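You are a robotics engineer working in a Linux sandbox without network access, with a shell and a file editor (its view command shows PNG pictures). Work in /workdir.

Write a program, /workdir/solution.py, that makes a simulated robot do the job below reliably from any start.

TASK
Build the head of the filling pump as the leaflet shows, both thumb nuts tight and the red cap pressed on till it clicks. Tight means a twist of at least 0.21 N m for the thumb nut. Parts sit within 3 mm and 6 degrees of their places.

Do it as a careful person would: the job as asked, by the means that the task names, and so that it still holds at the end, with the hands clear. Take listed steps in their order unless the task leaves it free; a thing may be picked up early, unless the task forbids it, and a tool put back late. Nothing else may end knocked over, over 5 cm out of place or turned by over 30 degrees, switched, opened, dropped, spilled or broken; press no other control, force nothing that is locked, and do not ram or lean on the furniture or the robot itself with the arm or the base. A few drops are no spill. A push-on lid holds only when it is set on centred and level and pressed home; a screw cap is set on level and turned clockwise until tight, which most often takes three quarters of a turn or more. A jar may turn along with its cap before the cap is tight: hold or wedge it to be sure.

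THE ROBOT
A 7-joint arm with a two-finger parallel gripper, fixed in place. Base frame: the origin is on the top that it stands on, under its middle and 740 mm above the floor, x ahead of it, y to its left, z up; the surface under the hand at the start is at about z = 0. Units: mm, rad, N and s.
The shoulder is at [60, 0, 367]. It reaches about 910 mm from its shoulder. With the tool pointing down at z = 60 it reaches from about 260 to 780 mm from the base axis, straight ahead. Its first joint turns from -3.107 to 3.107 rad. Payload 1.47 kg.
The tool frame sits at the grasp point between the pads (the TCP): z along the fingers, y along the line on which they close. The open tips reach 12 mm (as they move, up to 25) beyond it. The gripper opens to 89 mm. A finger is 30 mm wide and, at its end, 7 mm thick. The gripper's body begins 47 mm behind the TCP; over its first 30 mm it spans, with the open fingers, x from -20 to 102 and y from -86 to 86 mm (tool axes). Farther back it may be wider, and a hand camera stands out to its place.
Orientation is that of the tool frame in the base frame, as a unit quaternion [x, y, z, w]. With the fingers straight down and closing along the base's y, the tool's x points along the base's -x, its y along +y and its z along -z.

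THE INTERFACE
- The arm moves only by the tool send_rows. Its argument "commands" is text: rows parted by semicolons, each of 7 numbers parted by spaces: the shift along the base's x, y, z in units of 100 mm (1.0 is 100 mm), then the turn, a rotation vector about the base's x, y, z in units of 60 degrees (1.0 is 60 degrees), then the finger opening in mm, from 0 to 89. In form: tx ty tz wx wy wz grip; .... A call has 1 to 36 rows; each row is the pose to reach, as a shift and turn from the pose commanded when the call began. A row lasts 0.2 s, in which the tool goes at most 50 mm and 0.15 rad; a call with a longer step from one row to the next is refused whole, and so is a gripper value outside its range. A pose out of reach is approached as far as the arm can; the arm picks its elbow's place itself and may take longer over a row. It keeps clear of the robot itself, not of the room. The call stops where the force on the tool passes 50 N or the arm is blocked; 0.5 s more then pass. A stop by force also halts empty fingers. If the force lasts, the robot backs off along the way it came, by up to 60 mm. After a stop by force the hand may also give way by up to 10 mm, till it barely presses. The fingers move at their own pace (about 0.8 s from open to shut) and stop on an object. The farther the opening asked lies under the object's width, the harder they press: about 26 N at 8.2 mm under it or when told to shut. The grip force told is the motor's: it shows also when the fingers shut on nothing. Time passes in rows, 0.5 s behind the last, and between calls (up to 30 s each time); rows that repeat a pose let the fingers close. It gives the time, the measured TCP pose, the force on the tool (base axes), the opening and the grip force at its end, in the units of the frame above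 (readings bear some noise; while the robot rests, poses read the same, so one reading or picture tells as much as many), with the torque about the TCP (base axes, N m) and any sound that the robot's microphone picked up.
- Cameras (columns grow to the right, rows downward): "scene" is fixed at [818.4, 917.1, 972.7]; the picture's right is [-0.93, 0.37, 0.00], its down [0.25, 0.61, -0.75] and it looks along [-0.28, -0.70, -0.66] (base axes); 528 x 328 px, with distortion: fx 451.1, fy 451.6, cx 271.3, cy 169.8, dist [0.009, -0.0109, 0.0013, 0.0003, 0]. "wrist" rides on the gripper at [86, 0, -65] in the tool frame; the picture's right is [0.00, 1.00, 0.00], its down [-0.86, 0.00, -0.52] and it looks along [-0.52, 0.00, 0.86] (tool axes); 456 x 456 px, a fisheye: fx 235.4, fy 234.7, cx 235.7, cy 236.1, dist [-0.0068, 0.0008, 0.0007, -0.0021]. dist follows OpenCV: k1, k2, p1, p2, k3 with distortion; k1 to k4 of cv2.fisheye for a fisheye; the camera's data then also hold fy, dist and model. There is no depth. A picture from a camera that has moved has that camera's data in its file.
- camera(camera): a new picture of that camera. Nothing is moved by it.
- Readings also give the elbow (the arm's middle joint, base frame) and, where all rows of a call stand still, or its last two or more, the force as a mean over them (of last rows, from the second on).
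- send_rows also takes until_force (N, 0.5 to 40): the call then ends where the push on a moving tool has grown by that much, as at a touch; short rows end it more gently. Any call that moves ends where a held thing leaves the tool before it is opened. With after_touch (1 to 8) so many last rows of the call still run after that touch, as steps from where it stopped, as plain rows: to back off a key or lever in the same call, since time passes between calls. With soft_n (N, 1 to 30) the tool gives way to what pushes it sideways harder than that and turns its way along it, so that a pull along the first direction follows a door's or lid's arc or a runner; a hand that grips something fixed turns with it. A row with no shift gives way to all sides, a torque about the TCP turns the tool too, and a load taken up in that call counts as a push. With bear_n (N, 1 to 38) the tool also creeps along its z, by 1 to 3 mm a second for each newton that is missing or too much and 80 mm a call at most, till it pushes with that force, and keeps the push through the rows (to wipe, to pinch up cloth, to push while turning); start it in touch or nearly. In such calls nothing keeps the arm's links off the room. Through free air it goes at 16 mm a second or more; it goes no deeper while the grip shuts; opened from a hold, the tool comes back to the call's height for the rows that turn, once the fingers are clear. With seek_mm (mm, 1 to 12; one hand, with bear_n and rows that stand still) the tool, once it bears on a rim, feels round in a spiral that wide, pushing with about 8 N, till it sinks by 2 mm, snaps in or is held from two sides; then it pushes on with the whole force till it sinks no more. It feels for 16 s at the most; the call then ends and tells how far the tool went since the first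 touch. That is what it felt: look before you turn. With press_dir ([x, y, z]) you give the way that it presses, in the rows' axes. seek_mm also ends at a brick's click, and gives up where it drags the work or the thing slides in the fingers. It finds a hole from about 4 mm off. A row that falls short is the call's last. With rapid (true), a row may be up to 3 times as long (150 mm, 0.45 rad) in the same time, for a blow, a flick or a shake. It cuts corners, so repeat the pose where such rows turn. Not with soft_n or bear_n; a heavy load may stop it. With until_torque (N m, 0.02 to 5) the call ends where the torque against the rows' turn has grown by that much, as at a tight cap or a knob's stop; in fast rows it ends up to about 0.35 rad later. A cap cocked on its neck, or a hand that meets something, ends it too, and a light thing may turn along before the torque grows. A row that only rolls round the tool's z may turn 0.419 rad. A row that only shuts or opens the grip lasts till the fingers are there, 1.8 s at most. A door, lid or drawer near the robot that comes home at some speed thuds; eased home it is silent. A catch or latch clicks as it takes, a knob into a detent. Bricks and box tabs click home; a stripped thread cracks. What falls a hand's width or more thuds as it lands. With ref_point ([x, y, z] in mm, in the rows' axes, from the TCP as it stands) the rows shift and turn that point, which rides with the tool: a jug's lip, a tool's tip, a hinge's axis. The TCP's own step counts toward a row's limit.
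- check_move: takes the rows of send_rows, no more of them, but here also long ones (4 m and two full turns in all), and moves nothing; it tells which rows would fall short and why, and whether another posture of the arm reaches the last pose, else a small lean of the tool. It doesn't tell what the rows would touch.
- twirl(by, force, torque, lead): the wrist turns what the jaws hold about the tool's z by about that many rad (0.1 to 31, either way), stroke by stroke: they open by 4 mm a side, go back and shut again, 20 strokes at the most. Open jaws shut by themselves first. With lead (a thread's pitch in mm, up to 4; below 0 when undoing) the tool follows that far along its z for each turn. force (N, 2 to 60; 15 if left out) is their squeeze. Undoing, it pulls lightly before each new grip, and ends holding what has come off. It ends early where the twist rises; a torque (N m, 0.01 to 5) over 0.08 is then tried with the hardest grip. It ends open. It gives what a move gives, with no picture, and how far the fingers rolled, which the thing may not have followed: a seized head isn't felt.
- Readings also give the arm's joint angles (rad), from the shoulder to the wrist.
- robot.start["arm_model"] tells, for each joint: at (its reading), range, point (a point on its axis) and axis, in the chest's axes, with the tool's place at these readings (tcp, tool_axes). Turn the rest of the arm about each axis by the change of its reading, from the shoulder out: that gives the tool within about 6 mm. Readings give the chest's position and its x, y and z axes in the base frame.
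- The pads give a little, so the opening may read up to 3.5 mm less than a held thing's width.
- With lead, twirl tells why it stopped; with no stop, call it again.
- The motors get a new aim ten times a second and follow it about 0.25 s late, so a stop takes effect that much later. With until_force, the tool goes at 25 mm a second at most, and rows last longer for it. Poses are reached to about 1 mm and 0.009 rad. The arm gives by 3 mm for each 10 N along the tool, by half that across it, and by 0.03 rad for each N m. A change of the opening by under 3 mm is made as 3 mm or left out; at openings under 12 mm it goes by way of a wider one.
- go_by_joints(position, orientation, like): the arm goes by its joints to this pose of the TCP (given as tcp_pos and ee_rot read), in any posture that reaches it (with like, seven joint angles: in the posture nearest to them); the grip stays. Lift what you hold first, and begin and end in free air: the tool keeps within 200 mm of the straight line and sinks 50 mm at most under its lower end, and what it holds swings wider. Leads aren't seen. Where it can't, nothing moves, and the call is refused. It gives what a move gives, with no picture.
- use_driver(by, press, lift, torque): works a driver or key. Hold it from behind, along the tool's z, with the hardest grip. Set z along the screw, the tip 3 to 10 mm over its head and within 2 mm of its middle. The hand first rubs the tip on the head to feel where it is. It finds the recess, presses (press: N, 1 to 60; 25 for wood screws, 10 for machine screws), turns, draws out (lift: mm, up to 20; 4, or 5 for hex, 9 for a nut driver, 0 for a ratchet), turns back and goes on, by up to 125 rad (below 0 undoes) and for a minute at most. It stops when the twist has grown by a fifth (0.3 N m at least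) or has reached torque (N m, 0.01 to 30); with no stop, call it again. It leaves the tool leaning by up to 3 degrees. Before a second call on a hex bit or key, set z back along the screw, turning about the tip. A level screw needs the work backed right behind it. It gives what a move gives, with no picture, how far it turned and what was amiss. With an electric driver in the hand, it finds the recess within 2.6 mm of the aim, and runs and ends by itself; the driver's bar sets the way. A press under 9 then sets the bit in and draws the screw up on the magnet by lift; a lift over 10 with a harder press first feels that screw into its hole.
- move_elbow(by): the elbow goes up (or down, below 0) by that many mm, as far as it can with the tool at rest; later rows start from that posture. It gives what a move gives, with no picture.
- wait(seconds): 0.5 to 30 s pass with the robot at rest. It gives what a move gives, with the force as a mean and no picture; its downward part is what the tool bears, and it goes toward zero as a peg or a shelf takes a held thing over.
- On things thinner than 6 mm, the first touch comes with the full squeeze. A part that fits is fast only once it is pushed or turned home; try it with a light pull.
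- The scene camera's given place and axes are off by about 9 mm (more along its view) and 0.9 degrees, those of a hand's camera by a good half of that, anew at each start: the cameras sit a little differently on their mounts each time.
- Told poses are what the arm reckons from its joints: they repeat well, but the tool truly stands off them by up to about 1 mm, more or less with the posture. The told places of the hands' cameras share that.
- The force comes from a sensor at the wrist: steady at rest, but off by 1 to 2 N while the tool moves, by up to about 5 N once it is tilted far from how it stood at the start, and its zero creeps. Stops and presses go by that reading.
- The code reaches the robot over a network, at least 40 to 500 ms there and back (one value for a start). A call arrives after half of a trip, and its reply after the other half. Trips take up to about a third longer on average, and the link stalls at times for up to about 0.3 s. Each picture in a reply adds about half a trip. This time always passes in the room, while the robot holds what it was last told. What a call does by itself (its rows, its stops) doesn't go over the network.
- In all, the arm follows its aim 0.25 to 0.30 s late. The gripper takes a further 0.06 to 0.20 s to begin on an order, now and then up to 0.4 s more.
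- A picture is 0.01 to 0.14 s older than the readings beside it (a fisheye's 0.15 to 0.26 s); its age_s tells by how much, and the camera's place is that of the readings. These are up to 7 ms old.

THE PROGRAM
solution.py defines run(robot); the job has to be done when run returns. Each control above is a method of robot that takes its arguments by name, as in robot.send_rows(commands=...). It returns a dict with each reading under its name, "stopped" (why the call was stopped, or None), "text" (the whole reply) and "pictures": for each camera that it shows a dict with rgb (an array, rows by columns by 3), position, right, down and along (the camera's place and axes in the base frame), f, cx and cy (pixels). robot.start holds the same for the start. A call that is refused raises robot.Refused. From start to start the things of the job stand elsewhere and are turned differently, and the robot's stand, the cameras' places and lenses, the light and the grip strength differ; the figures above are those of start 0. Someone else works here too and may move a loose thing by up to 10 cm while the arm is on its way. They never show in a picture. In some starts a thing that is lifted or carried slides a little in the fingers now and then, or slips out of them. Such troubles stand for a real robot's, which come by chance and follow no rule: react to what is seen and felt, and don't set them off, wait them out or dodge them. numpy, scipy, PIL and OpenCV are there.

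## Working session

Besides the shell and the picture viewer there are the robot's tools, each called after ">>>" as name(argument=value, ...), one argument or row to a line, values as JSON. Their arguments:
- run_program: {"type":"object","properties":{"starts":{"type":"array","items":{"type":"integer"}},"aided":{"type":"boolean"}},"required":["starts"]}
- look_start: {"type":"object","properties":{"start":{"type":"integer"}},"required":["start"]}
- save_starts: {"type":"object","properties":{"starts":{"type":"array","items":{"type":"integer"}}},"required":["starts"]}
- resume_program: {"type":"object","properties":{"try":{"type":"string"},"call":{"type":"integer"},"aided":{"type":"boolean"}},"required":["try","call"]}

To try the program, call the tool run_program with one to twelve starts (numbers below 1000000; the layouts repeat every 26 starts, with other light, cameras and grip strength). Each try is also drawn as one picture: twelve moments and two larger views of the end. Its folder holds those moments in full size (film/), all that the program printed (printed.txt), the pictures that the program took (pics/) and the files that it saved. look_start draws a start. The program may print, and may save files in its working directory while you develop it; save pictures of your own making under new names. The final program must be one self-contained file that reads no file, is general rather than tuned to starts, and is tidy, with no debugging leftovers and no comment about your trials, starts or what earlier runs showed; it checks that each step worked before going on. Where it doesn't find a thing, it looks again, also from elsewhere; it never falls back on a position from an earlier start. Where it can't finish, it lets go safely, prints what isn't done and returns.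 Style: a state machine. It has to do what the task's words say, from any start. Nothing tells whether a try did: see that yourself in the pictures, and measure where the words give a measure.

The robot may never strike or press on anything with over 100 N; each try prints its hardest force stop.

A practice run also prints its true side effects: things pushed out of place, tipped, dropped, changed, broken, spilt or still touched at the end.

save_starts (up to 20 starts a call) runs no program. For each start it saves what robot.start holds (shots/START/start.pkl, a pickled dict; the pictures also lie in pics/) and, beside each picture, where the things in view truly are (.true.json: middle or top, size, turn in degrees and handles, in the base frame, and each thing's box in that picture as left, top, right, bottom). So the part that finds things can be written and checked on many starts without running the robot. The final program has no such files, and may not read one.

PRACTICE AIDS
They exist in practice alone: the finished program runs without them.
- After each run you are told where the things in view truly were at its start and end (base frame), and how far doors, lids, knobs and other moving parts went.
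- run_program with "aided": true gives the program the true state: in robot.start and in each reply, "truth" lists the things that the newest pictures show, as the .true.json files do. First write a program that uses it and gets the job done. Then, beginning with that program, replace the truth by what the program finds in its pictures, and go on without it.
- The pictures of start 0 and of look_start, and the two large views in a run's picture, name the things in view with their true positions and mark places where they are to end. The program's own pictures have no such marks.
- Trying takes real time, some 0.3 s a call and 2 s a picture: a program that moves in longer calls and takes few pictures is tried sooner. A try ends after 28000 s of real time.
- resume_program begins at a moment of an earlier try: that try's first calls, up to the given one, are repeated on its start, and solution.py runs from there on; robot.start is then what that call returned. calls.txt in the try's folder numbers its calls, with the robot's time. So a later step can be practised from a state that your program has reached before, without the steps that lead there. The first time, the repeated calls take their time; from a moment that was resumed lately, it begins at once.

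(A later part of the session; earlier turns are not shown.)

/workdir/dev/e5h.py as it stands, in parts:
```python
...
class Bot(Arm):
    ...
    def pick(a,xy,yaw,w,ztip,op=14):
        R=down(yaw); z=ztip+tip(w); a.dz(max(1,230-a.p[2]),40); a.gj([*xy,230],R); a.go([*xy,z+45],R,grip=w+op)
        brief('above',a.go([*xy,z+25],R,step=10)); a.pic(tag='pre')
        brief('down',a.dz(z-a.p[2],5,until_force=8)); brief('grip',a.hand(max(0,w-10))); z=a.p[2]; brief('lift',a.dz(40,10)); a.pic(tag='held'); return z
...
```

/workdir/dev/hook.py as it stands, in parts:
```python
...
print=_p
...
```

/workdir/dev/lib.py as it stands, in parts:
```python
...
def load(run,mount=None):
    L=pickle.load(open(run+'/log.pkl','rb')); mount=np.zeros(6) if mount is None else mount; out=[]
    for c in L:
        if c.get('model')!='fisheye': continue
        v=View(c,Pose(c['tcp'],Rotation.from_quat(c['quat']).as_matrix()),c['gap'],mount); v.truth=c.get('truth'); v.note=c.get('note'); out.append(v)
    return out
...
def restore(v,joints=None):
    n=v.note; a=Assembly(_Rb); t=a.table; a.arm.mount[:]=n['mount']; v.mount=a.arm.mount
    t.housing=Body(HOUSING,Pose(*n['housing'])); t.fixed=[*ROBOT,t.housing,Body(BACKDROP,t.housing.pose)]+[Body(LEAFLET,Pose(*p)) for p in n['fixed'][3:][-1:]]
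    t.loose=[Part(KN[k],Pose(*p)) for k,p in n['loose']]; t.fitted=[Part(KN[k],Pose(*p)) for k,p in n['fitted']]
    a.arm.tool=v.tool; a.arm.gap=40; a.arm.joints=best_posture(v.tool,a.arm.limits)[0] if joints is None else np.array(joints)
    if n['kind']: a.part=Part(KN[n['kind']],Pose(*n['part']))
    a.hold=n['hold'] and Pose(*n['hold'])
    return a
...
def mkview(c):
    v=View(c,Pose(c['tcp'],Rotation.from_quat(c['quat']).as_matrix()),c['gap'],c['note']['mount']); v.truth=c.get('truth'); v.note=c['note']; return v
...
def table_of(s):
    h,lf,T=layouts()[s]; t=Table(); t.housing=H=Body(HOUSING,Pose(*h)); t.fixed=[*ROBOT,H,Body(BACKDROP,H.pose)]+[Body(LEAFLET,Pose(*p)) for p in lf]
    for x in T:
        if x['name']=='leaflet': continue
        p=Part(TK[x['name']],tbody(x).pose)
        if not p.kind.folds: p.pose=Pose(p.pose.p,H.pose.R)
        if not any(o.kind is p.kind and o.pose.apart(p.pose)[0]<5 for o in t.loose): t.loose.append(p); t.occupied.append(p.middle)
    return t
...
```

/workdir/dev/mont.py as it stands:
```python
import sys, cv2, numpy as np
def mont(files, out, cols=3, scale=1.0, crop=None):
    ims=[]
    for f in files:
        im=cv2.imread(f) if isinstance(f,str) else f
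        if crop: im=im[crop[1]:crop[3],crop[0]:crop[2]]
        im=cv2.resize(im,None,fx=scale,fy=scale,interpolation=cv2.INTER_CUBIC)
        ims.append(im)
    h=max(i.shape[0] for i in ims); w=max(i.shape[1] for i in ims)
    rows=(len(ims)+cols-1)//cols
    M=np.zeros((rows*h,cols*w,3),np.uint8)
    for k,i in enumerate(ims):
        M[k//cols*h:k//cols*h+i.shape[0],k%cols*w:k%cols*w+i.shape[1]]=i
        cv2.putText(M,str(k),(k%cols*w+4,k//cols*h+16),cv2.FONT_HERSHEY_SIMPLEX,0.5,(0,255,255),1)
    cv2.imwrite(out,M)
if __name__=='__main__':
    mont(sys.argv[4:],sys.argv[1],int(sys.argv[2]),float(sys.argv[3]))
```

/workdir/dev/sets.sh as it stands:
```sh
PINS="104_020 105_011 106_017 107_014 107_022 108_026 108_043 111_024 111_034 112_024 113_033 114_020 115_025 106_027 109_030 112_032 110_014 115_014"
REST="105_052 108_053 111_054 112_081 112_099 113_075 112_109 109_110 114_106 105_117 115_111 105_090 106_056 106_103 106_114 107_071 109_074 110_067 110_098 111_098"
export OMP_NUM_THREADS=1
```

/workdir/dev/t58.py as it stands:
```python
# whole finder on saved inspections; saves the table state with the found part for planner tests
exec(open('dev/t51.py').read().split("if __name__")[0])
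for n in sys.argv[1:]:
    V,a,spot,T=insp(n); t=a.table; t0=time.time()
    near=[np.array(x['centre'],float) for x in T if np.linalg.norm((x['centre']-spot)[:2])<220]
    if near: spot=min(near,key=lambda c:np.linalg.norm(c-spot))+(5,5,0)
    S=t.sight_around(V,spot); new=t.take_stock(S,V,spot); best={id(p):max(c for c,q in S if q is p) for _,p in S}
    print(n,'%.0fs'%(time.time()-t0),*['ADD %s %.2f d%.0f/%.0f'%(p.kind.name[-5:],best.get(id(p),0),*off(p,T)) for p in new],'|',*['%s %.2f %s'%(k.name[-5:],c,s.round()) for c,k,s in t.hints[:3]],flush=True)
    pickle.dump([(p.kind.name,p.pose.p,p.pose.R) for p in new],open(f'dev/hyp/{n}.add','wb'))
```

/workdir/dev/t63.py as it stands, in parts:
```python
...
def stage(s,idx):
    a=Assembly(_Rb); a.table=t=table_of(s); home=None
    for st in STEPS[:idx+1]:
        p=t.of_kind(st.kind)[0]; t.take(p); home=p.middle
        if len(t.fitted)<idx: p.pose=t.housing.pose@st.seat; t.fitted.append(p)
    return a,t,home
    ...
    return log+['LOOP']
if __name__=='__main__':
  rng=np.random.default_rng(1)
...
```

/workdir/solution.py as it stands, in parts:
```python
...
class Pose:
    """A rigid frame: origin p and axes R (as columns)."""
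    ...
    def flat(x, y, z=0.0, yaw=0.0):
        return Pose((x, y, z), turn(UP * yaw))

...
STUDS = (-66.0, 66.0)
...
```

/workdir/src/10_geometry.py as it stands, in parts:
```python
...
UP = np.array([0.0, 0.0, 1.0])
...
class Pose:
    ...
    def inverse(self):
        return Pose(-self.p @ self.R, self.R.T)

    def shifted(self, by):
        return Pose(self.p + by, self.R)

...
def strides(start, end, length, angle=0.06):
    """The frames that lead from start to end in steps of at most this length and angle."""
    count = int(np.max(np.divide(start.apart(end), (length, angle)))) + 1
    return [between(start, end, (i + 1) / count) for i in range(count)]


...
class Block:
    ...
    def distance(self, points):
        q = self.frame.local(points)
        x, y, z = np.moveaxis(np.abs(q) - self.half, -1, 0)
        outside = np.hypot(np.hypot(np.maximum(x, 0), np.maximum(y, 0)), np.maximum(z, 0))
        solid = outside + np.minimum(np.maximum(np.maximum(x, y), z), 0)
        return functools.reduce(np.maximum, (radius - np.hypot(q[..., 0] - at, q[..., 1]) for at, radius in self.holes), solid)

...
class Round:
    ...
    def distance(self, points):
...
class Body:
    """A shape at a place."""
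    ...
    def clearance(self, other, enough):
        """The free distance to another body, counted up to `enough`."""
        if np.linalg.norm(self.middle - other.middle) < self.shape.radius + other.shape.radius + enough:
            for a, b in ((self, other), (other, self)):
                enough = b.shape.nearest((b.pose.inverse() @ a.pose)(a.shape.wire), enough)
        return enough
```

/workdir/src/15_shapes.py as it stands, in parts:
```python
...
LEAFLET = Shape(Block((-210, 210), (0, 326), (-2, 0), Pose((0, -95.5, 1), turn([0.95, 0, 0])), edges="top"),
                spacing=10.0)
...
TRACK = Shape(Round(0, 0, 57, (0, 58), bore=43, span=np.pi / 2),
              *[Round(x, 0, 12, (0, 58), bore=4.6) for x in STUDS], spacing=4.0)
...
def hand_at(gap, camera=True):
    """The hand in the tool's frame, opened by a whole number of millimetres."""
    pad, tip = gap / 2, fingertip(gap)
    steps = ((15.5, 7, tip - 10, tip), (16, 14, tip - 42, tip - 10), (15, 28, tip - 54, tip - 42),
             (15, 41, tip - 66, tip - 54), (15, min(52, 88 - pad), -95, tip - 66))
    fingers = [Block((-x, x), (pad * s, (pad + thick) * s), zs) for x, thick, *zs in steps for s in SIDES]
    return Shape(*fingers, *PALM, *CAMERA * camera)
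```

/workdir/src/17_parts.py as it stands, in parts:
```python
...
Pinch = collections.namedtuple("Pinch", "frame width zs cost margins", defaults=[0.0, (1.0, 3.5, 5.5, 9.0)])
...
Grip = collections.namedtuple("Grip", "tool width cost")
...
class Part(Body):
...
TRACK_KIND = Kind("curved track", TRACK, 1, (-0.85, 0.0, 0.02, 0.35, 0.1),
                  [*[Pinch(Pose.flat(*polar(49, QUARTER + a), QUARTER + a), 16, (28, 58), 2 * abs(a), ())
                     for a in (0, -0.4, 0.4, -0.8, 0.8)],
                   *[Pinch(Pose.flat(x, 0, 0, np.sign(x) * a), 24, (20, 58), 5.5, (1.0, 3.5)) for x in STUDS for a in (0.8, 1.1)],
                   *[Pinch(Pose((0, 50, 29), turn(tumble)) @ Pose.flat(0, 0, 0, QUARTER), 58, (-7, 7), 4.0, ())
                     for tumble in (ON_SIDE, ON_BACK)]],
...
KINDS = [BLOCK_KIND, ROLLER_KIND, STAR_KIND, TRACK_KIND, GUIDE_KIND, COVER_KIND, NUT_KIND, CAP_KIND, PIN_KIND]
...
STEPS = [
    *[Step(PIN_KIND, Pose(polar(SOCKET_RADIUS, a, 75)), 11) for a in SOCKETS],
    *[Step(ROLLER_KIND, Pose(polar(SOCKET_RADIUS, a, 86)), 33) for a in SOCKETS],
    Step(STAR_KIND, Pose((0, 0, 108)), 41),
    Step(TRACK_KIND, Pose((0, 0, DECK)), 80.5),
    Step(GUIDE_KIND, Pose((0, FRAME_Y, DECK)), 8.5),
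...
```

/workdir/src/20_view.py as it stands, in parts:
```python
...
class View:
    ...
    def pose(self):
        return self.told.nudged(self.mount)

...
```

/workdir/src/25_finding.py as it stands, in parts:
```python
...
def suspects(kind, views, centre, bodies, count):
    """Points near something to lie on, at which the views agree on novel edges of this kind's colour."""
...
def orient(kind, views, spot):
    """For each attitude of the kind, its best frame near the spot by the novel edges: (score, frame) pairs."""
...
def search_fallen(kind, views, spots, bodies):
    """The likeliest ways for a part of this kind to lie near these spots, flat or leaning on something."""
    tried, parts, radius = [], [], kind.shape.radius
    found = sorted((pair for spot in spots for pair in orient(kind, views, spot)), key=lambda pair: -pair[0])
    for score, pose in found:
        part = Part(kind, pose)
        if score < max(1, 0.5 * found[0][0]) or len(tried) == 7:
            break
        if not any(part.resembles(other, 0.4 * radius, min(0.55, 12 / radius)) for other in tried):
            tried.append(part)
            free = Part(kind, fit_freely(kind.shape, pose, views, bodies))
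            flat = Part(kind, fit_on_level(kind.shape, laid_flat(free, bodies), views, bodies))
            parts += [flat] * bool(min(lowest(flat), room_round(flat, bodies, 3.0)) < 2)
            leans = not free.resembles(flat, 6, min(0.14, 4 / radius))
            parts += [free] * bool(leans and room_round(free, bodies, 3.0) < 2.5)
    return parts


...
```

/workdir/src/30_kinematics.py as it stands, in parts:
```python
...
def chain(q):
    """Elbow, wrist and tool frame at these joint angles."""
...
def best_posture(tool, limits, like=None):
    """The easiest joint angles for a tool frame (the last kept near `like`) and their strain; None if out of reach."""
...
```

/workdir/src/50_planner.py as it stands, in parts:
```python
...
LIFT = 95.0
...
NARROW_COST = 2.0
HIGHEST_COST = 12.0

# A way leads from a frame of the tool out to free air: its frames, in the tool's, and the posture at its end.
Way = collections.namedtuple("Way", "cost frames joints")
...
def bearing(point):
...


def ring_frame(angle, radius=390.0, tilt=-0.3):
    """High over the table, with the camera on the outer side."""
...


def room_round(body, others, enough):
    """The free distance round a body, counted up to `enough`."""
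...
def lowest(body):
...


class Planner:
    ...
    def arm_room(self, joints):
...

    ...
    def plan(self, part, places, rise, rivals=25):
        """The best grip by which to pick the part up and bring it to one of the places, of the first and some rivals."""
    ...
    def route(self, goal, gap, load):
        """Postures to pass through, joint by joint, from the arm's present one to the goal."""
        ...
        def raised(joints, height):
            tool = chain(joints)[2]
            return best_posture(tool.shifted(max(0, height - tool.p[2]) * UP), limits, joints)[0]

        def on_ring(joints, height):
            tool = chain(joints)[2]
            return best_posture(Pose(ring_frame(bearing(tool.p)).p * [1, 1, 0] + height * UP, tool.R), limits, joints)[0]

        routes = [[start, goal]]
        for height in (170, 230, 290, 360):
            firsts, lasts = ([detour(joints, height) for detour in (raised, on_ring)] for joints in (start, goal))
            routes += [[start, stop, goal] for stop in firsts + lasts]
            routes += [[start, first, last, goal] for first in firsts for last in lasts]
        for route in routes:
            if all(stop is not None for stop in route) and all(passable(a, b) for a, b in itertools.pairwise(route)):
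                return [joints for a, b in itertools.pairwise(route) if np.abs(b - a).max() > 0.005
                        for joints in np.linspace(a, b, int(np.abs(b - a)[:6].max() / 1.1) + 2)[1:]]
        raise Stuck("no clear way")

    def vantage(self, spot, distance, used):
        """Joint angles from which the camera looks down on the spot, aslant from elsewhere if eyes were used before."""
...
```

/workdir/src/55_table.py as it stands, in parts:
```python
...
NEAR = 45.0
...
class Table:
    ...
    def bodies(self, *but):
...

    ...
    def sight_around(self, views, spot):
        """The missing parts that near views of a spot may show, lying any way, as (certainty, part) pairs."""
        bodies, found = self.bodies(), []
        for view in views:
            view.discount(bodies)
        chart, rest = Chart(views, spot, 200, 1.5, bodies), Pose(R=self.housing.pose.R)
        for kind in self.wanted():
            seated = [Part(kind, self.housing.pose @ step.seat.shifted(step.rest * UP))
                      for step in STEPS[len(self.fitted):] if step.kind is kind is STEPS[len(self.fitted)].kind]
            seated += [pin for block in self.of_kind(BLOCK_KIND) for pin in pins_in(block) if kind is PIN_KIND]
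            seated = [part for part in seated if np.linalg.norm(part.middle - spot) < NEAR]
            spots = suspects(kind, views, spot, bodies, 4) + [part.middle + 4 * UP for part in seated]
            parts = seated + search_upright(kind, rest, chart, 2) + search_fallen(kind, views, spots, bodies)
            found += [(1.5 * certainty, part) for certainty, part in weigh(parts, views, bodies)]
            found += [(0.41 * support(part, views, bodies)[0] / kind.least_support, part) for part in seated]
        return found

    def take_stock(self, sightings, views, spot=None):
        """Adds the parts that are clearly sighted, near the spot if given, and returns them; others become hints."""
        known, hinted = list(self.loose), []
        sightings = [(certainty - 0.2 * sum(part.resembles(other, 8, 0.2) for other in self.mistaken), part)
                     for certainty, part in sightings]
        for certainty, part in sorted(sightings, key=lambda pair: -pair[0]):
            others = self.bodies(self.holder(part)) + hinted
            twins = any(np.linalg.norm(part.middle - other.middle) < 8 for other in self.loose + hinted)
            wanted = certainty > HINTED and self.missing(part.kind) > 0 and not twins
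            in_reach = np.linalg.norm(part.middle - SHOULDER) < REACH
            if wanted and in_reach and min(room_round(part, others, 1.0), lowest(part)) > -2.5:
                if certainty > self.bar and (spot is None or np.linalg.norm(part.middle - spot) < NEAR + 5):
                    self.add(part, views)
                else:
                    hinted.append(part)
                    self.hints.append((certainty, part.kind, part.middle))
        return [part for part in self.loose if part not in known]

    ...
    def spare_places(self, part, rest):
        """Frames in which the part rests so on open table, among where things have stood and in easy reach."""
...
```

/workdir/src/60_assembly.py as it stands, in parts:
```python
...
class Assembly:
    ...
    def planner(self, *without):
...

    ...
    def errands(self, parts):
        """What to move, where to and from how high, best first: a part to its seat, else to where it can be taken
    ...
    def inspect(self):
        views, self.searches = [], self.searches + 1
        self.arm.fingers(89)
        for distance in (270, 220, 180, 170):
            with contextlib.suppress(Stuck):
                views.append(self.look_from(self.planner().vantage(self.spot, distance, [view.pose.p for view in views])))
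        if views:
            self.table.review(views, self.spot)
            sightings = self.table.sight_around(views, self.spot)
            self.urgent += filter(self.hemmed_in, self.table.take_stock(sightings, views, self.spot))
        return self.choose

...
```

```bash
cd /workdir && export OMP_NUM_THREADS=1; . dev/sets.sh; python - <<'E'
def sub(f,a,b):
    s=open(f).read(); assert s.count(a)==1,(f,a,s.count(a)); open(f,'w').write(s.replace(a,b))
sub('src/25_finding.py','''    found = sorted((pair for spot in spots for pair in orient(kind, views, spot)), key=lambda pair: -pair[0])
''','''    found = [pair for spot in spots for pair in orient(kind, views, spot)]
    found += orient(kind, views, max(found, key=lambda pair: pair[0])[1](kind.shape.middle))
    found.sort(key=lambda pair: -pair[0])
''')
sub('src/55_table.py','''spots = suspects(kind, views, spot, bodies, 4) + [part.middle + 4 * UP for part in seated]''','''spots = [spot, *suspects(kind, views, spot, bodies, 4), *(part.middle + 4 * UP for part in seated)]''')
sub('src/55_table.py','''    def take_stock(self, sightings, views, spot=None):
        """Adds the parts that are clearly sighted, near the spot if given, and returns them; others become hints."""''','''    def take_stock(self, sightings, views):
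        """Adds the parts that are clearly sighted and returns them; those worth a nearer look become hints."""''')
sub('src/55_table.py','''                if certainty > self.bar and (spot is None or np.linalg.norm(part.middle - spot) < NEAR + 5):
''','''                nearest = min((np.linalg.norm(part.middle - spot) for spot in self.inspected), default=0)
                if certainty > self.bar and nearest < NEAR + 5:
''')
sub('src/60_assembly.py','self.table.take_stock(sightings, views, self.spot)','self.table.take_stock(sightings, views)')
E
sed -i 's/new=t.take_stock(S,V,spot)/t.inspected=[spot]; new=t.take_stock(S,V)/' dev/t58.py
timeout 570 python dev/t58.py $PINS 145_800 145_912 > /tmp/p2.txt & timeout 570 python dev/t58.py $REST > /tmp/r2.txt; wait; paste -d'\n' <(grep -v ^145 /tmp/p1.txt; cat /tmp/r1.txt) <(grep -v ^145 /tmp/p2.txt; cat /tmp/r2.txt) | sed -E 's/ [0-9]+s / /' | cut -c1-110 | uniq -u; tail -2 /tmp/p2.txt
```

```text
106_017 ADD r pin 0.62 d1/0 |
106_017 ADD r pin 0.63 d1/0 |
107_022 ADD r pin 0.59 d2/0 |
107_022 ADD r pin 0.54 d1/0 |
112_024 ADD r pin 0.49 d2/0 |
112_024 ADD r pin 0.48 d2/0 |
113_033 | r pin 0.31 [447. 142.  32.]
113_033 | r pin 0.32 [447. 142.  32.]
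114_020 ADD r pin 0.47 d4/14 |
114_020 ADD r pin 0.51 d2/0 |
115_014 | r pin 0.32 [695.  12.  26.]
115_014 | r pin 0.32 [693.  12.  26.]
108_053 | oller 0.29 [493.  82.  83.]
108_053 ADD oller 0.36 d5/0 |
111_054 ADD oller 0.47 d2/2 |
111_054 ADD oller 0.47 d2/1 |
109_110 ADD b nut 0.36 d1/0 |
109_110 ADD b nut 0.35 d1/0 |
115_111 ADD b nut 0.45 d0/0 |
115_111 ADD b nut 0.44 d0/0 |
110_067 | guide 0.33 [156. 149.  21.]
110_067 ADD guide 0.33 d1/0 |
145_800 25s | track 0.33 [ 494. -235.   34.]
145_912 21s | track 0.28 [ 493. -235.   34.]
```

```bash
cd /workdir && export OMP_NUM_THREADS=1; python - <<'E'
def sub(f,a,b):
    s=open(f).read(); assert s.count(a)==1,(f,a,s.count(a)); open(f,'w').write(s.replace(a,b))
sub('src/55_table.py','''    def take_stock(self, sightings, views):
        """Adds the parts that are clearly sighted and returns them; those worth a nearer look become hints."""''','''    def take_stock(self, sightings, views, spots=()):
        """Adds the parts that are clearly sighted, near one of the spots if given, and returns them; others become hints."""''')
sub('src/55_table.py','for spot in self.inspected), default=0)','for spot in spots), default=0)')
sub('src/60_assembly.py','self.table.take_stock(sightings, views)','self.table.take_stock(sightings, views, [self.spot, *self.table.inspected])')
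E
sed -i 's/t.inspected=\[spot\]; new=t.take_stock(S,V)/new=t.take_stock(S,V,[spot])/' dev/t58.py
python dev/resume.py 020_start145 74 'curved track' 494 -234 200 && printf '\nPATIENCE=3; LONGEST_SEARCH=6; del STEPS[8:]\n' >> solution.py
```

```text
2047 lines
call 308
```

>>> resume_program(
  try="020_start145",
  call=307,
  aided=true,
)

```text
start 145: the program ran to its end; ended at 924 s after 109 calls; force stops 0; side effects: none; picture: runs/024_start145/film.png
truly, at the start (base frame, mm): roller pin middle [580.0, 113.0, 26.0], turned -99.0 degrees; pump roller middle [719.0, 86.0, 11.0], turned 156.0 degrees; roller pin middle [574.0, 73.0, 26.0], turned -99.0 degrees; pump roller middle [602.0, -89.0, 11.0], turned -151.0 degrees; roller pin middle [568.0, 34.0, 26.0], turned -99.0 degrees; pump roller middle [536.0, -173.0, 11.0], turned -83.0 degrees; rotor star middle [600.0, 250.0, 9.0], turned 69.0 degrees; curved track middle [156.0, -110.0, 29.0], turned -140.0 degrees; tube guide middle [495.0, 201.0, 21.0], turned 126.0 degrees; pump cover middle [310.0, -306.0, 10.0], turned -41.0 degrees; thumb nut middle [100.0, -329.0, 8.0], turned 3.0 degrees; thumb nut middle [42.0, -291.0, 8.0], turned -46.0 degrees; shaft cap middle [210.0, -418.0, 10.0], turned 87.0 degrees; leaflet middle [651.0, -279.0, 133.0], turned -133.0 degrees
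truly, at the end (base frame, mm): pump roller middle [374.0, -91.0, 97.0], turned -1.0 degrees; pump roller middle [417.0, -103.0, 97.0], turned 15.0 degrees; rotor star middle [387.0, -104.0, 117.0], turned -134.0 degrees; curved track middle [420.0, 117.0, 29.0], turned -3.0 degrees; tube guide middle [495.0, 201.0, 21.0], turned 126.0 degrees; pump cover middle [310.0, -306.0, 10.0], turned -41.0 degrees; thumb nut middle [100.0, -329.0, 8.0], turned 3.0 degrees; thumb nut middle [42.0, -291.0, 8.0], turned -46.0 degrees; shaft cap middle [210.0, -418.0, 10.0], turned 87.0 degrees; pin block middle [574.0, 73.0, 8.0], turned -99.0 degrees; leaflet middle [651.0, -279.0, 133.0], turned -133.0 degrees
109  924 Not done, still to be fitted: curved track | real 433 cpu 136 | setbacks 4
```

```bash
cd /workdir && grep -vE "  pic |== (choose|inspect)|cpu" runs/024_start145/trace.txt | cut -c1-210 | head -70
```

```text
 10  619    spot [494 -234 10] sight track 0.32 [494 -235 34] l90 off (1, 0) | track 0.13 [490 -239 35] l90 off (7, 0) | track 0.12 [497 -232 35] l90 off (1, 0)
 10  619    truth ('track', (496.0, -232.0, 35.0), 90) ('track', (494.0, -234.0, 35.0), 90)
 15  654    spot [514 -392 0] sight track 0.02 [518 -222 34] l90 off (26, 0) | track 0.02 [567 -155 48] l7 off (109, 83) | track 0.01 [481 -311 29] l0 off (78, 90)
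 15  654    truth ('track', (494.0, -234.0, 35.0), 90)
 26  683    spot [359 -139 70] sight track 0.56 [493 -234 34] l90 off (1, 0) | track 0.13 [474 -211 29] l0 off (31, 90)
 26  683    truth ('track', (494.0, -234.0, 35.0), 90)
 26  683    add curved track [493 -234 34] zaxis [0.7 -0.7 0.0] b 0.39
 26  683 == approach 7 tcp [360 -138 174]
 26  683    curved track [493.0 -234.4 34.3] cost 8.65 tilt 58 tips [-59.8 6.0 33.5] w 24 ways 2 1 q [-1.25 0.63 -0.01 2.56 -1.20 -1.03 0.96]
 31  714    follow curved track True [494 -233 34] [1.5 1.3 0.0] s 0.82
 33  720 == grasp 7 tcp [431 -273 64]
 34  720    follow curved track True [493 -234 34] [-1.4 -0.9 0.0] s 0.73
 40  729 Setback: the fingers missed the curved track
 50  747    spot [493 -234 12] sight track 0.47 [496 -232 34] l90 off (2, 0) | track 0.32 [493 -235 35] l90 off (3, 0) | track 0.28 [499 -228 35] l90 off (6, 0)
 50  747    truth ('track', (495.0, -233.0, 34.0), 90)
 59  778    spot [643 -141 0] sight track 0.18 [496 -232 34] l90 off (1, 0) | track 0.01 [613 -177 29] l0 off (131, 90)
 59  778    truth ('track', (495.0, -233.0, 34.0), 90)
 71  812    spot [284 -556 0] sight 
 71  812    truth ('track', (495.0, -233.0, 34.0), 90)
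 71  812 Setback: the curved track is nowhere to be seen
 81  839    spot [493 -234 12] sight track 0.42 [496 -232 34] l90 off (1, 0) | track 0.42 [496 -232 34] l90 off (1, 0) | track 0.27 [499 -229 35] l90 off (6, 0)
 81  839    truth ('track', (495.0, -233.0, 34.0), 90)
 81  839    add curved track [496 -232 34] zaxis [-0.7 0.7 0.0] b 0.30
 81  839 == approach 7 tcp [493 -233 116]
 81  839    curved track [495.9 -232.1 34.3] cost 8.65 tilt 58 tips [-59.8 6.0 33.5] w 24 ways 2 1 q [-1.24 0.63 -0.00 2.56 -1.19 -1.02 0.96]
 86  862    follow curved track True [499 -228 34] [2.7 4.3 0.0] s 0.67
 86  862 Setback: things are not where they were
 86  862 == approach 7 tcp [398 -271 159]
 86  862    curved track [498.5 -227.8 34.3] cost 8.64 tilt 58 tips [-59.8 6.0 33.5] w 24 ways 2 1 q [-1.25 0.63 0.02 2.57 -1.17 -1.02 0.94]
 89  864    follow curved track True [498 -229 34] [-0.6 -1.2 0.0] s 0.63
 91  870 == grasp 7 tcp [434 -271 65]
 92  870    follow curved track True [498 -229 34] [-0.6 -0.2 -0.0] s 0.42
 96  876 == carry 7 tcp [432 -268 159]
 97  876    hold curved track d [0.24 0.17 0.02] [0.2 -0.3 -0.2] s 0.18 ('true-est', '[1.4 10.8 0.9]', 'tilt', 90)
 97  876 == park 7 tcp [432 -268 159]
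 98  876   REFUSED go_by_joints it found no way there; nothing moved from [-1.21 0.63 0.09 2.55 -1.06 -0.98 0.95] to [-0.77 -0.06 -0.18 2.70 -0.01 -0.30 0.16]
104  908 == set_down 7 tcp [490 136 150]
106  917    send_rows until=4 [491.6 136.7 52.2] F [0.0 0.5 -2.5] T [0.000 -0.190 0.100] gap 23.4 25.1 stopped in row 23:   
108  921 Setback: the curved track had to be set aside
108  921 == give_up 7 tcp [491 137 111]
108  921 == finish 7 tcp [491 137 111]
109  924 Not done, still to be fitted: curved track
```

```bash
cd /workdir && export OMP_NUM_THREADS=1; cat > dev/t96.py <<'E'
exec(open('dev/lib.py').read())
import collections
for k in KINDS[1:]:
    d=collections.defaultdict(list)
    for g in k.grips: d[g.width].append(Body(hand_at(round(g.width)),g.tool).clearance(Body(k.shape),1.0))
    print(k.name,{w:(len(v),np.percentile(v,[0,10,50]).round(1).tolist(),int((np.array(v)<-1).sum())) for w,v in d.items()})
E
python dev/t96.py
```

```text
roller {26: (440, [-0.0, -0.0, 0.0], 0), 22: (64, [-0.0, -0.0, -0.0], 0)}
rotor star {24: (199, [-1.7, -0.1, 0.0], 4), 19.2: (325, [-2.5, -2.3, -0.1], 76)}
curved track {16: (126, [-3.9, -3.2, -2.5], 126), 58: (16, [-0.0, -0.0, -0.0], 0), 24: (1572, [-3.8, -2.7, 0.0], 542)}
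tube guide {18: (264, [-0.0, -0.0, -0.0], 0), 70: (768, [-0.0, -0.0, -0.0], 0)}
cover {12: (18, [-0.0, -0.0, -0.0], 0), 28: (18, [-0.0, -0.0, -0.0], 0)}
thumb nut {28.5: (294, [-0.5, -0.5, -0.5], 0), 16: (60, [-0.0, -0.0, -0.0], 0)}
red cap {22: (634, [-0.0, 0.0, 0.0], 0), 20: (60, [-0.0, -0.0, -0.0], 0)}
roller pin {10: (499, [-0.0, -0.0, 0.0], 0), 44: (28, [-0.0, -0.0, -0.0], 0)}
```

```bash
cd /workdir && export OMP_NUM_THREADS=1; python - <<'E'
def sub(f,a,b):
    s=open(f).read(); assert s.count(a)==1,(f,a,s.count(a)); open(f,'w').write(s.replace(a,b))
sub('src/17_parts.py','*[Pinch(Pose.flat(x, 0, 0, np.sign(x) * a), 24, (20, 58), 5.5, (1.0, 3.5)) for x in STUDS for a in (0.8, 1.1)],','*[Pinch(Pose.flat(x, 0, 0, np.sign(x)), 24, (20, 58), 5.5, (4.0,)) for x in STUDS],')
E
timeout 500 python dev/t63.py 16 7:2 & timeout 500 python dev/t63.py 16 7:3; wait; python dev/resume.py 020_start145 74 'curved track' 450 -200 200 && printf '\nPATIENCE=6; LONGEST_SEARCH=6; del STEPS[8:]\n' >> solution.py
```

```text
   21 r205 room 27 8.4/64>l0 1.3/0 ok
   21 r204 room 27 8.7/70>l0 1.3/0 ok
   13 r501 room 47 8.8/70>l0 1.1/0 ok
   13 r496 room 53 9.5/66>l0 1.1/0 ok
curved track 3 16/16 1s each
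curved track 2 16/16 1s each
2047 lines
call 308
```

>>> resume_program(
  try="020_start145",
  call=307,
  aided=true,
)

```text
start 145: the program ran to its end; ended at 706 s after 43 calls; force stops 0; side effects: none; picture: runs/025_start145/film.png
truly, at the start (base frame, mm): roller pin middle [580.0, 113.0, 26.0], turned -99.0 degrees; pump roller middle [719.0, 86.0, 11.0], turned 156.0 degrees; roller pin middle [574.0, 73.0, 26.0], turned -99.0 degrees; pump roller middle [602.0, -89.0, 11.0], turned -151.0 degrees; roller pin middle [568.0, 34.0, 26.0], turned -99.0 degrees; pump roller middle [536.0, -173.0, 11.0], turned -83.0 degrees; rotor star middle [600.0, 250.0, 9.0], turned 69.0 degrees; curved track middle [156.0, -110.0, 29.0], turned -140.0 degrees; tube guide middle [495.0, 201.0, 21.0], turned 126.0 degrees; pump cover middle [310.0, -306.0, 10.0], turned -41.0 degrees; thumb nut middle [100.0, -329.0, 8.0], turned 3.0 degrees; thumb nut middle [42.0, -291.0, 8.0], turned -46.0 degrees; shaft cap middle [210.0, -418.0, 10.0], turned 87.0 degrees; leaflet middle [651.0, -279.0, 133.0], turned -133.0 degrees
truly, at the end (base frame, mm): pump roller middle [386.0, -134.0, 97.0], turned 31.0 degrees; roller pin middle [386.0, -134.0, 97.0], turned 150.0 degrees; pump roller middle [374.0, -91.0, 97.0], turned -1.0 degrees; roller pin middle [417.0, -103.0, 97.0], turned -82.0 degrees; pump roller middle [417.0, -103.0, 97.0], turned 15.0 degrees; rotor star middle [387.0, -104.0, 117.0], turned -134.0 degrees; curved track middle [483.0, -245.0, 35.0], turned -132.0 degrees; tube guide middle [495.0, 201.0, 21.0], turned 126.0 degrees; pump cover middle [310.0, -306.0, 10.0], turned -41.0 degrees; thumb nut middle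 [100.0, -329.0, 8.0], turned 3.0 degrees; thumb nut middle [42.0, -291.0, 8.0], turned -46.0 degrees; shaft cap middle [210.0, -418.0, 10.0], turned 87.0 degrees; leaflet middle [651.0, -279.0, 133.0], turned -133.0 degrees; pin block middle [574.0, 73.0, 8.0], turned -99.0 degrees
 43  706 Not done, still to be fitted: curved track | real 159 cpu 45 | setbacks 7
```

```bash
cd /workdir && grep -vE "  pic |== (choose|inspect)|cpu" runs/025_start145/trace.txt | cut -c1-210 | head -70
```

```text
  9  613    spot [450 -200 10] sight track 0.28 [497 -237 34] l90 off (4, 0) | track 0.23 [487 -243 35] l90 off (8, 0) | track 0.15 [488 -243 34] l90 off (7, 0)
  9  613    truth ('track', (492.0, -237.0, 35.0), 90) ('track', (493.0, -235.0, 35.0), 90) ('track', (494.0, -234.0, 35.0), 90)
 18  643    spot [497 -237 34] sight track 0.60 [494 -235 34] l90 off (1, 0) | track 0.28 [496 -232 35] l90 off (3, 0) | track 0.27 [491 -237 35] l90 off (4, 0)
 18  643    truth ('track', (494.0, -234.0, 35.0), 90)
 18  643    add curved track [494 -235 34] zaxis [0.7 -0.7 0.0] b 0.44
 18  643 == approach 7 tcp [522 -212 132]
 18  643    curved track [493.5 -234.6 34.3] cost 9.16 tilt 66 tips [-61.3 3.0 40.5] w 24 ways 2 1 q [-1.20 0.78 -0.12 2.45 -1.31 -1.25 1.11]
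 25  672    follow curved track True [495 -234 34] [0.9 0.7 0.0] s 0.75
 27  678 == grasp 7 tcp [422 -272 64]
 28  678    follow curved track True [495 -234 34] [0.0 0.0 0.0] s 0.69
 32  684 == carry 7 tcp [421 -272 158]
 33  684    hold curved track d [-0.67 0.08 -0.23] [0.4 -0.9 -0.5] s 0.54 ('true-est', '[-1.4 11.4 1.8]', 'tilt', 90)
 33  684 == park 7 tcp [421 -272 158]
 33  684 Setback: no clear way
 33  684 == recover 7 tcp [421 -272 158]
 33  684 == carry 7 tcp [421 -272 158]
 34  684    hold curved track d [-0.39 -0.32 -0.00] [0.1 -0.3 -0.1] s 0.53 ('true-est', '[-0.8 11.3 2.7]', 'tilt', 90)
 34  684 == park 7 tcp [421 -272 158]
 34  684 Setback: no clear way
 34  684 == recover 7 tcp [421 -272 158]
 34  684 == carry 7 tcp [421 -272 158]
 35  684    hold curved track d [-0.24 -0.03 -0.12] [0.1 -0.2 -0.1] s 0.53 ('true-est', '[-0.6 11.3 2.8]', 'tilt', 90)
 35  684 == park 7 tcp [421 -272 158]
 35  684 Setback: no clear way
 35  684 == recover 7 tcp [421 -272 158]
 35  684 == carry 7 tcp [421 -272 158]
 36  684    hold curved track d [-0.12 0.02 -0.08] [0.0 -0.1 -0.0] s 0.53 ('true-est', '[-0.5 11.3 2.9]', 'tilt', 90)
 36  684 == park 7 tcp [421 -272 158]
 36  684 Setback: no clear way
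 36  684 == recover 7 tcp [421 -272 158]
 36  684 == carry 7 tcp [421 -272 158]
 37  684    hold curved track d [-0.07 -0.00 -0.03] [0.0 -0.1 -0.0] s 0.53 ('true-est', '[-0.4 11.3 3.0]', 'tilt', 90)
 37  684 == park 7 tcp [421 -272 158]
 37  684 Setback: no clear way
 37  684 == recover 7 tcp [421 -272 158]
 37  684 == carry 7 tcp [421 -272 158]
 38  684    hold curved track d [-0.11 0.04 -0.12] [0.0 -0.1 -0.0] s 0.53 ('true-est', '[-0.3 11.3 3.1]', 'tilt', 90)
 38  684 == park 7 tcp [421 -272 158]
 38  684 Setback: no clear way
 38  684 == recover 7 tcp [421 -272 158]
 38  684 == carry 7 tcp [421 -272 158]
 39  684    hold curved track d [-0.04 -0.00 -0.06] [0.0 -0.0 -0.0] s 0.53 ('true-est', '[-0.3 11.3 3.1]', 'tilt', 90)
 39  684 == park 7 tcp [421 -272 158]
 39  684 Setback: no clear way
 39  684 == give_up 7 tcp [421 -272 158]
 39  684 == park 7 tcp [421 -272 158]
 40  700    send_rows until=4 [421.2 -273.0 75.5] F [0.1 0.9 -2.0] T [-0.140 0.060 -0.090] gap 22.0 27.7 stopped in row 36:   
 42  703 == finish 7 tcp [421 -272 125]
 43  706 Not done, still to be fitted: curved track
```

```bash
cd /workdir && export OMP_NUM_THREADS=1; cat > dev/t97.py <<'E'
exec(open('dev/lib.py').read())
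L=pickle.load(open('runs/025_start145/log.pkl','rb')); c=[c for c in L if c['note']['call']==33][0]; v=mkview(c)
a=restore(v,[-1.20,0.78,-0.12,2.45,-1.31,-1.25,1.11]); a.arm.joints=best_posture(v.tool,a.arm.limits,a.arm.joints)[0]; a.arm.gap=22; t=a.table; t.occupied=[p.middle for p in table_of(145%26).loose]
print(a.arm.joints, v.tool.p, a.arm.limits.T)
P=a.planner(); load=Body(TRACK,a.hold)
put=P.put(Grip(a.hold.inverse(),24,0),t.spare_places(a.part,TRACK_KIND.rests[0]),LIFT); goal=put.open_way.joints; print(goal,put.tool.p)
def room(j):
    tool=chain(j)[2]; pcs=[Body(hand_at(22),tool),Body(TRACK,tool@a.hold)]
    return [round(float(x)) for x in (P.arm_room(j)+20,*(min(room_round(p,P.bodies,20),lowest(p)) for p in pcs))]
print(room(a.arm.joints),room(goal))
for h in (170,230,290,360):
    for j0 in (a.arm.joints,goal):
        tool=chain(j0)[2]
        r=best_posture(tool.shifted(max(0,h-tool.p[2])*UP),a.arm.limits,j0)[0]
        o=best_posture(Pose(ring_frame(bearing(tool.p)).p*[1,1,0]+h*UP,tool.R),a.arm.limits,j0)[0]
        print(h,*[x is not None and (x.round(1).tolist(),[min(room(j)) for j in np.linspace(j0,x,5)]) for x in (r,o)])
try: print(P.route(goal,22,load))
except Stuck as e: print(e)
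E
python dev/t97.py; cat src/30_kinematics.py
```

```text
[-1.13  0.78 -0.07  2.43 -1.21 -1.21  1.13] [ 420.8 -272.1  158.2] [[-3.05 -2.02 -3.05 -0.05 -3.05 -1.66 -3.05]
 [ 3.05  2.06  3.05  3.16  3.05  3.11  3.05]]
[ 0.3   0.94 -0.    1.21  0.    1.86 -0.01] [496.14 133.74  61.25]
[60, 20, 20] [60, 20, 20]
170 ([-1.2, 0.7, -0.0, 2.4, -1.2, -1.2, 1.1], [20, 20, 20, 20, 20]) ([-1.2, 0.7, -0.1, 2.6, -1.3, -1.3, 1.0], [20, 20, 20, 20, 20])
170 ([0.3, 0.9, -0.0, 1.2, -0.0, 1.9, -0.0], [20, 20, 20, 20, 20]) ([0.3, 0.7, -0.0, 1.6, 0.0, 1.7, -0.0], [20, 20, 20, 20, 20])
230 ([-1.2, 0.5, -0.0, 2.5, -1.3, -1.1, 1.3], [20, 20, 20, 20, 20]) ([-0.8, 0.5, -0.5, 2.7, -1.3, -1.4, 1.2], [20, 20, 20, 20, 20])
230 ([0.3, 0.8, -0.0, 1.2, -0.0, 2.0, -0.0], [20, 20, 20, 20, 20]) ([0.3, 0.6, -0.0, 1.6, -0.0, 1.8, -0.0], [20, 20, 20, 20, 20])
290 ([-0.4, 0.5, -0.9, 2.5, -1.3, -1.4, 1.6], [20, 20, 20, 20, 20]) False
290 ([0.3, 0.8, -0.0, 1.1, -0.0, 2.1, -0.0], [20, 20, 20, 20, 20]) ([0.3, 0.5, -0.0, 1.5, -0.0, 2.0, -0.0], [20, 20, 20, 20, 20])
360 False ([-0.5, -0.7, -0.5, 2.8, 1.3, 0.6, -0.8], [20, -5, 20, 20, 20])
360 ([0.3, 0.8, -0.0, 0.9, -0.0, 2.4, -0.0], [20, 20, 20, 20, 20]) ([0.3, 0.5, -0.0, 1.4, -0.0, 2.1, -0.0], [20, 20, 20, 20, 20])
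no clear way
# ---------------------------------------------------------------- the arm's chain

SHOULDER = np.array([60.0, 0.0, 367.0])
UPPER_ARM = np.array([52.5, 0.0, 293.0])
FOREARM = np.array([-77.5, 0.0, 342.5])
WRIST = np.array([-76.0, 0.0, 247.0])
ELBOW_SWING = 110.0
REACH = 910.0


def about(axis, angles):
    cross = np.cross(np.eye(3), np.eye(3)[axis])
    return np.eye(3) + np.multiply.outer(np.sin(angles), cross) + np.multiply.outer(1 - np.cos(angles), cross @ cross)


def chain(q):
    """Elbow, wrist and tool frame at these joint angles."""
    upper = about(2, q[0]) @ about(1, q[1]) @ about(2, q[2])
    fore = upper @ about(1, q[3])
    hand = fore @ about(2, q[4]) @ about(1, q[5])
    elbow = SHOULDER + upper @ UPPER_ARM
    wrist = elbow + fore @ FOREARM
    return elbow, wrist, Pose(wrist + hand @ WRIST, hand @ about(2, q[6] + np.pi))


def postures(tool, limits):
    """Sets of joint angles that give this tool frame, with the elbow on top and the wrist not rolled over."""
    q7 = np.linspace(*limits[6], 360)
    hand = tool.R @ about(2, -q7 - np.pi)
    reach = tool.p - hand @ WRIST - SHOULDER
    a, b = np.linalg.norm(UPPER_ARM), np.linalg.norm(FOREARM)
    bend = ((reach ** 2).sum(1) - a * a - b * b) / (2 * a * b)
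    q4 = np.arccos(np.clip(bend, -1, 1)) + np.arctan2(*UPPER_ARM[::2]) - np.arctan2(*FOREARM[::2])
    in_fore = about(1, -q4) @ UPPER_ARM + FOREARM
    in_hand = np.einsum("nij,ni->nj", hand, reach)
    sine = -in_hand[:, 1] / np.minimum(in_fore[:, 0], -1e-6)
    q5 = np.arcsin(np.clip(sine, -1, 1))
    q6 = wrap(np.arctan2(in_fore[:, 0] * np.cos(q5), in_fore[:, 2]) - np.arctan2(in_hand[:, 0], in_hand[:, 2]))
    upper = hand @ about(1, -q6) @ about(2, -q5) @ about(1, -q4)
    side = np.where(upper[:, 2, 0] > 0, -1, 1)
    q1 = np.arctan2(side * upper[:, 1, 2], side * upper[:, 0, 2])
    q2 = side * np.arccos(np.clip(upper[:, 2, 2], -1, 1))
    q3 = np.arctan2(side * upper[:, 2, 1], -side * upper[:, 2, 0])
    elbow, sideways = upper @ UPPER_ARM, unit(np.cross(UP, reach))
    on_top = (np.abs((elbow * sideways).sum(1)) < ELBOW_SWING) & ((np.cross(elbow, reach) * sideways).sum(1) > 0)
    q = np.stack([q1, q2, q3, q4, q5, q6, q7], 1)[(np.abs(bend) < 1) & (np.abs(sine) < 0.97) & on_top]
    return q[((q >= limits[:, 0]) & (q <= limits[:, 1])).all(1)]


def strain(q, limits):
    """How awkward postures are: elbow swung out, wrist rolled over, joints near their ends."""
    room = np.minimum(q - limits[:, 0], limits[:, 1] - q)
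    swing = np.abs(np.sin(q[:, 2]) * np.sin(q[:, 1]))
    return (0.25 * q[:, 2] ** 2 + 1.5 * swing ** 2 + 0.3 * q[:, 4] ** 2 + 0.03 * q[:, 6] ** 2
            + 25 * (np.maximum(0.3 - room, 0) ** 2).sum(1))


def best_posture(tool, limits, like=None):
    """The easiest joint angles for a tool frame (the last kept near `like`) and their strain; None if out of reach."""
    q = postures(tool, limits)
    if not len(q):
        return None, np.inf
    effort = strain(q, limits)
    best = np.argmin(effort if like is None else effort + (q[:, 6] - like[6]) ** 2)
    return q[best], effort[best]


def hand_frame(position, heading, tilt=0.0):
    """Fingers down, the camera looking along `heading`; tilt leans the fingers that way too."""
    return Pose(position, about(2, heading) @ about(1, np.pi - tilt))
```

```bash
cd /workdir && export OMP_NUM_THREADS=1; cat > dev/t98.py <<'E'
# collects route problems from synthetic recovery chains -> dev/routes_*.pkl
exec(open('dev/t63.py').read().split("if __name__")[0])
rng=np.random.default_rng(int(sys.argv[1])); R=[]
for spec in sys.argv[3:]:
    idx,ri=map(int,spec.split(':')); kind=STEPS[idx].kind; n=0
    while n<int(sys.argv[2]):
        s=int(rng.integers(26))
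        try: a,t,home=stage(s,idx)
        except IndexError: continue
        c=home+rng.uniform(0,1.1)*(t.housing.pose.p-home)+rng.normal(0,70,3)
        p=Part(kind,Pose.flat(*c[:2],0,rng.uniform(0,7))@kind.rests[ri])
        if room_round(p,t.bodies(),1.0)<0.5 or t.housing.distance(p.middle)<0: continue
        t.loose.append(p); n+=1
        for part,places,rise in a.errands([p]):
            pl=places and a.planner(part).plan(part,places,rise)
            if pl: break
        if not pl or part is not p: continue
        p.pose=pl.pick.tool@pl.grip.tool.inverse(); put=a.planner(p).put(pl.grip,places,rise)
        van=a.planner().vantage(p.middle,170,[p.middle+200*UP])
        st=(s,idx,p.pose.p,p.pose.R)
        if van is not None: R.append((st,van,pl.pick.open_way.joints,pl.pick.opening,None))
        h=pl.grip.tool.inverse(); R.append((st,pl.pick.loaded_way.joints,put.open_way.joints,pl.grip.width,(h.p,h.R)))
        if van is not None: R.append((st,put.open_way.joints,van,89,None))
pickle.dump(R,open('dev/routes_%s.pkl'%sys.argv[1],'wb')); print(len(R))
E
cat > dev/t99.py <<'E'
exec(open('dev/t63.py').read().split("if __name__")[0])
R=pickle.load(open('dev/routes_%s.pkl'%sys.argv[1],'rb')); bad=[]; t0=time.time(); worst=0
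for i,((s,idx,p,Rm),q0,q1,gap,h) in enumerate(R):
    if len(sys.argv)>2 and str(i) not in sys.argv[2:]: continue
    a,t,_=stage(s,idx); part=Part(STEPS[idx].kind,Pose(p,Rm))
    if h is None and gap<89: t.loose.append(part)
    a.arm.joints=q0; t1=time.time()
    try: r=a.planner().route(q1,gap,h and Body(part.shape,Pose(*h)))
    except Stuck: bad.append(i); print(i,part.kind.name,'load' if h else 'empty',q0.round(1),q1.round(1),chain(q0)[2].p.round(),chain(q1)[2].p.round())
    worst=max(worst,time.time()-t1)
print(len(bad),'of',len(R),'%.0fs worst %.1f'%(time.time()-t0,worst))
E
timeout 550 python dev/t98.py 1 10 7:1 7:2 7:3 8:1 8:2 8:3 6:2 & timeout 550 python dev/t98.py 2 10 0:1 3:1 10:1 10:2 12:1 12:2; wait
```

```text
201
157
```

```bash
cd /workdir && export OMP_NUM_THREADS=1; timeout 550 python dev/t99.py 1 & timeout 550 python dev/t99.py 2; wait
```

```text
100 red cap empty [-0.5  0.1  0.2  2.8  1.1  0.3  1. ] [-0.3  0.  -0.1  2.7  0.5  0.5 -0.7] [385. -84. 115.] [386. -91. 129.]
1 of 157 35s worst 1.4
61 curved track load [-0.4  0.3 -0.   2.3 -0.   1.5  2.1] [ 1.8  0.9 -0.   1.3 -0.4  1.7 -0.5] [ 247. -101.  174.] [ 87. 489. 150.]
1 of 201 43s worst 1.2
```

```bash
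cd /workdir && export OMP_NUM_THREADS=1; python - <<'E'
def sub(f,a,b):
    s=open(f).read(); assert s.count(a)==1,(f,a,s.count(a)); open(f,'w').write(s.replace(a,b))
sub('src/50_planner.py','''        routes = [[start, goal]]
''','''        def overhead(joints):
            return np.array([np.clip(bearing(chain(joints)[2].p), *limits[0]), *UPRIGHT, joints[6]])

        routes = [[start, goal]]
''')
sub('src/50_planner.py','''            routes += [[start, first, last, goal] for first in firsts for last in lasts]
''','''            routes += [[start, first, last, goal] for first in firsts for last in lasts]
        routes += [[start, raised(start, height), overhead(start), overhead(goal), raised(goal, height), goal]
                   for height in (0, 170, 230, 290)]
''')
sub('src/50_planner.py','''HIGHEST_COST = 12.0
''','''HIGHEST_COST = 12.0
UPRIGHT = (-0.2, 0.0, 2.05, 0.0, 1.3)
''')
E
python dev/t97.py | tail -3; python dev/t99.py 1 61; python dev/t99.py 2 100
```

```text
360 False ([-0.5, -0.7, -0.5, 2.8, 1.3, 0.6, -0.8], [20, -5, 20, 20, 20])
360 ([0.3, 0.8, -0.0, 0.9, -0.0, 2.4, -0.0], [20, 20, 20, 20, 20]) ([0.3, 0.5, -0.0, 1.4, -0.0, 2.1, -0.0], [20, 20, 20, 20, 20])
no clear way
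0 of 201 1s worst 1.0
100 red cap empty [-0.5  0.1  0.2  2.8  1.1  0.3  1. ] [-0.3  0.  -0.1  2.7  0.5  0.5 -0.7] [385. -84. 115.] [386. -91. 129.]
1 of 157 1s worst 0.7
```

```bash
cd /workdir && export OMP_NUM_THREADS=1; cat >> dev/t97.py <<'E'
ov=lambda j: np.array([bearing(chain(j)[2].p),*UPRIGHT,j[6]])
s0=a.arm.joints; r0=best_posture(chain(s0)[2].shifted(72*UP),a.arm.limits,s0)[0]
for p,q in ((s0,ov(s0)),(r0,ov(s0)),(ov(s0),ov(goal)),(ov(goal),goal)):
    print([(chain(j)[2].p.round().tolist(),room(j)) for j in np.linspace(p,q,6)])
print([(b.shape is LEAFLET, b.pose.p.round()) for b in t.fixed])
E
python dev/t97.py | tail -5
```

```text
[([421.0, -272.0, 158.0], [60, 20, 20]), ([448.0, -361.0, 148.0], [60, 20, -1]), ([447.0, -430.0, 190.0], [60, 20, -6]), ([430.0, -438.0, 257.0], [60, 20, -4]), ([413.0, -375.0, 326.0], [60, 20, 20]), ([394.0, -252.0, 397.0], [60, 20, 20])]
[([421.0, -272.0, 230.0], [60, 20, 20]), ([445.0, -367.0, 217.0], [60, 20, 10]), ([439.0, -434.0, 250.0], [60, 20, -6]), ([420.0, -440.0, 298.0], [60, 20, 0]), ([405.0, -375.0, 345.0], [60, 20, 20]), ([394.0, -252.0, 397.0], [60, 20, 20])]
[([394.0, -252.0, 397.0], [60, 20, 20]), ([435.0, -184.0, 397.0], [60, 20, 20]), ([463.0, -111.0, 397.0], [60, 20, 20]), ([476.0, -33.0, 397.0], [60, 20, 20]), ([475.0, 45.0, 397.0], [60, 20, 20]), ([459.0, 122.0, 397.0], [60, 20, 20])]
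[([459.0, 122.0, 397.0], [60, 20, 20]), ([480.0, 129.0, 361.0], [60, 20, 20]), ([496.0, 134.0, 317.0], [60, 20, 20]), ([505.0, 137.0, 267.0], [60, 20, 20]), ([506.0, 137.0, 213.0], [60, 20, 20]), ([496.0, 134.0, 156.0], [60, 20, 20])]
[(False, array([0., 0., 0.])), (False, array([0., 0., 0.])), (False, array([ 393., -110.,    0.])), (False, array([ 393., -110.,    0.])), (True, array([ 651., -282.,    0.]))]
```

```bash
cd /workdir && export OMP_NUM_THREADS=1; grep -n "def strides" -A8 src/10_geometry.py; python - <<'E'
def sub(f,a,b):
    s=open(f).read(); assert s.count(a)==1,(f,a,s.count(a)); open(f,'w').write(s.replace(a,b))
sub('src/50_planner.py','''        def overhead(joints):
            return np.array([np.clip(bearing(chain(joints)[2].p), *limits[0]), *UPRIGHT, joints[6]])
''','''        def righted(joints, height):
            tool = chain(joints)[2]
            top = Pose([*tool.p[:2], height], Rotation.align_vectors(-UP, tool.R[:, 2])[0].as_matrix() @ tool.R)
            return [joints, *(best_posture(frame, limits, joints)[0] for frame in strides(tool, top, 70, 0.4))]
''')
sub('src/50_planner.py','''        routes += [[start, raised(start, height), overhead(start), overhead(goal), raised(goal, height), goal]
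                   for height in (0, 170, 230, 290)]
''','''        routes += [righted(start, height) + righted(goal, height)[::-1] for height in (250, 300, 350)]
''')
sub('src/50_planner.py','''UPRIGHT = (-0.2, 0.0, 2.05, 0.0, 1.3)
''','')
E
sed -i '/^ov=/,$d' dev/t97.py; python dev/t97.py | tail -1; python dev/t99.py 1 61; python dev/t99.py 2 100
```

```text
72:def strides(start, end, length, angle=0.06):
73-    """The frames that lead from start to end in steps of at most this length and angle."""
74-    count = int(np.max(np.divide(start.apart(end), (length, angle)))) + 1
75-    return [between(start, end, (i + 1) / count) for i in range(count)]
76-
77-
78-def spread(low, high, count):
79-    count = max(1, int(count))
80-    return low + (high - low) * (np.arange(count) + 0.5) / count
no clear way
61 curved track load [-0.4  0.3 -0.   2.3 -0.   1.5  2.1] [ 1.8  0.9 -0.   1.3 -0.4  1.7 -0.5] [ 247. -101.  174.] [ 87. 489. 150.]
1 of 201 1s worst 1.1
100 red cap empty [-0.5  0.1  0.2  2.8  1.1  0.3  1. ] [-0.3  0.  -0.1  2.7  0.5  0.5 -0.7] [385. -84. 115.] [386. -91. 129.]
1 of 157 1s worst 1.0
```

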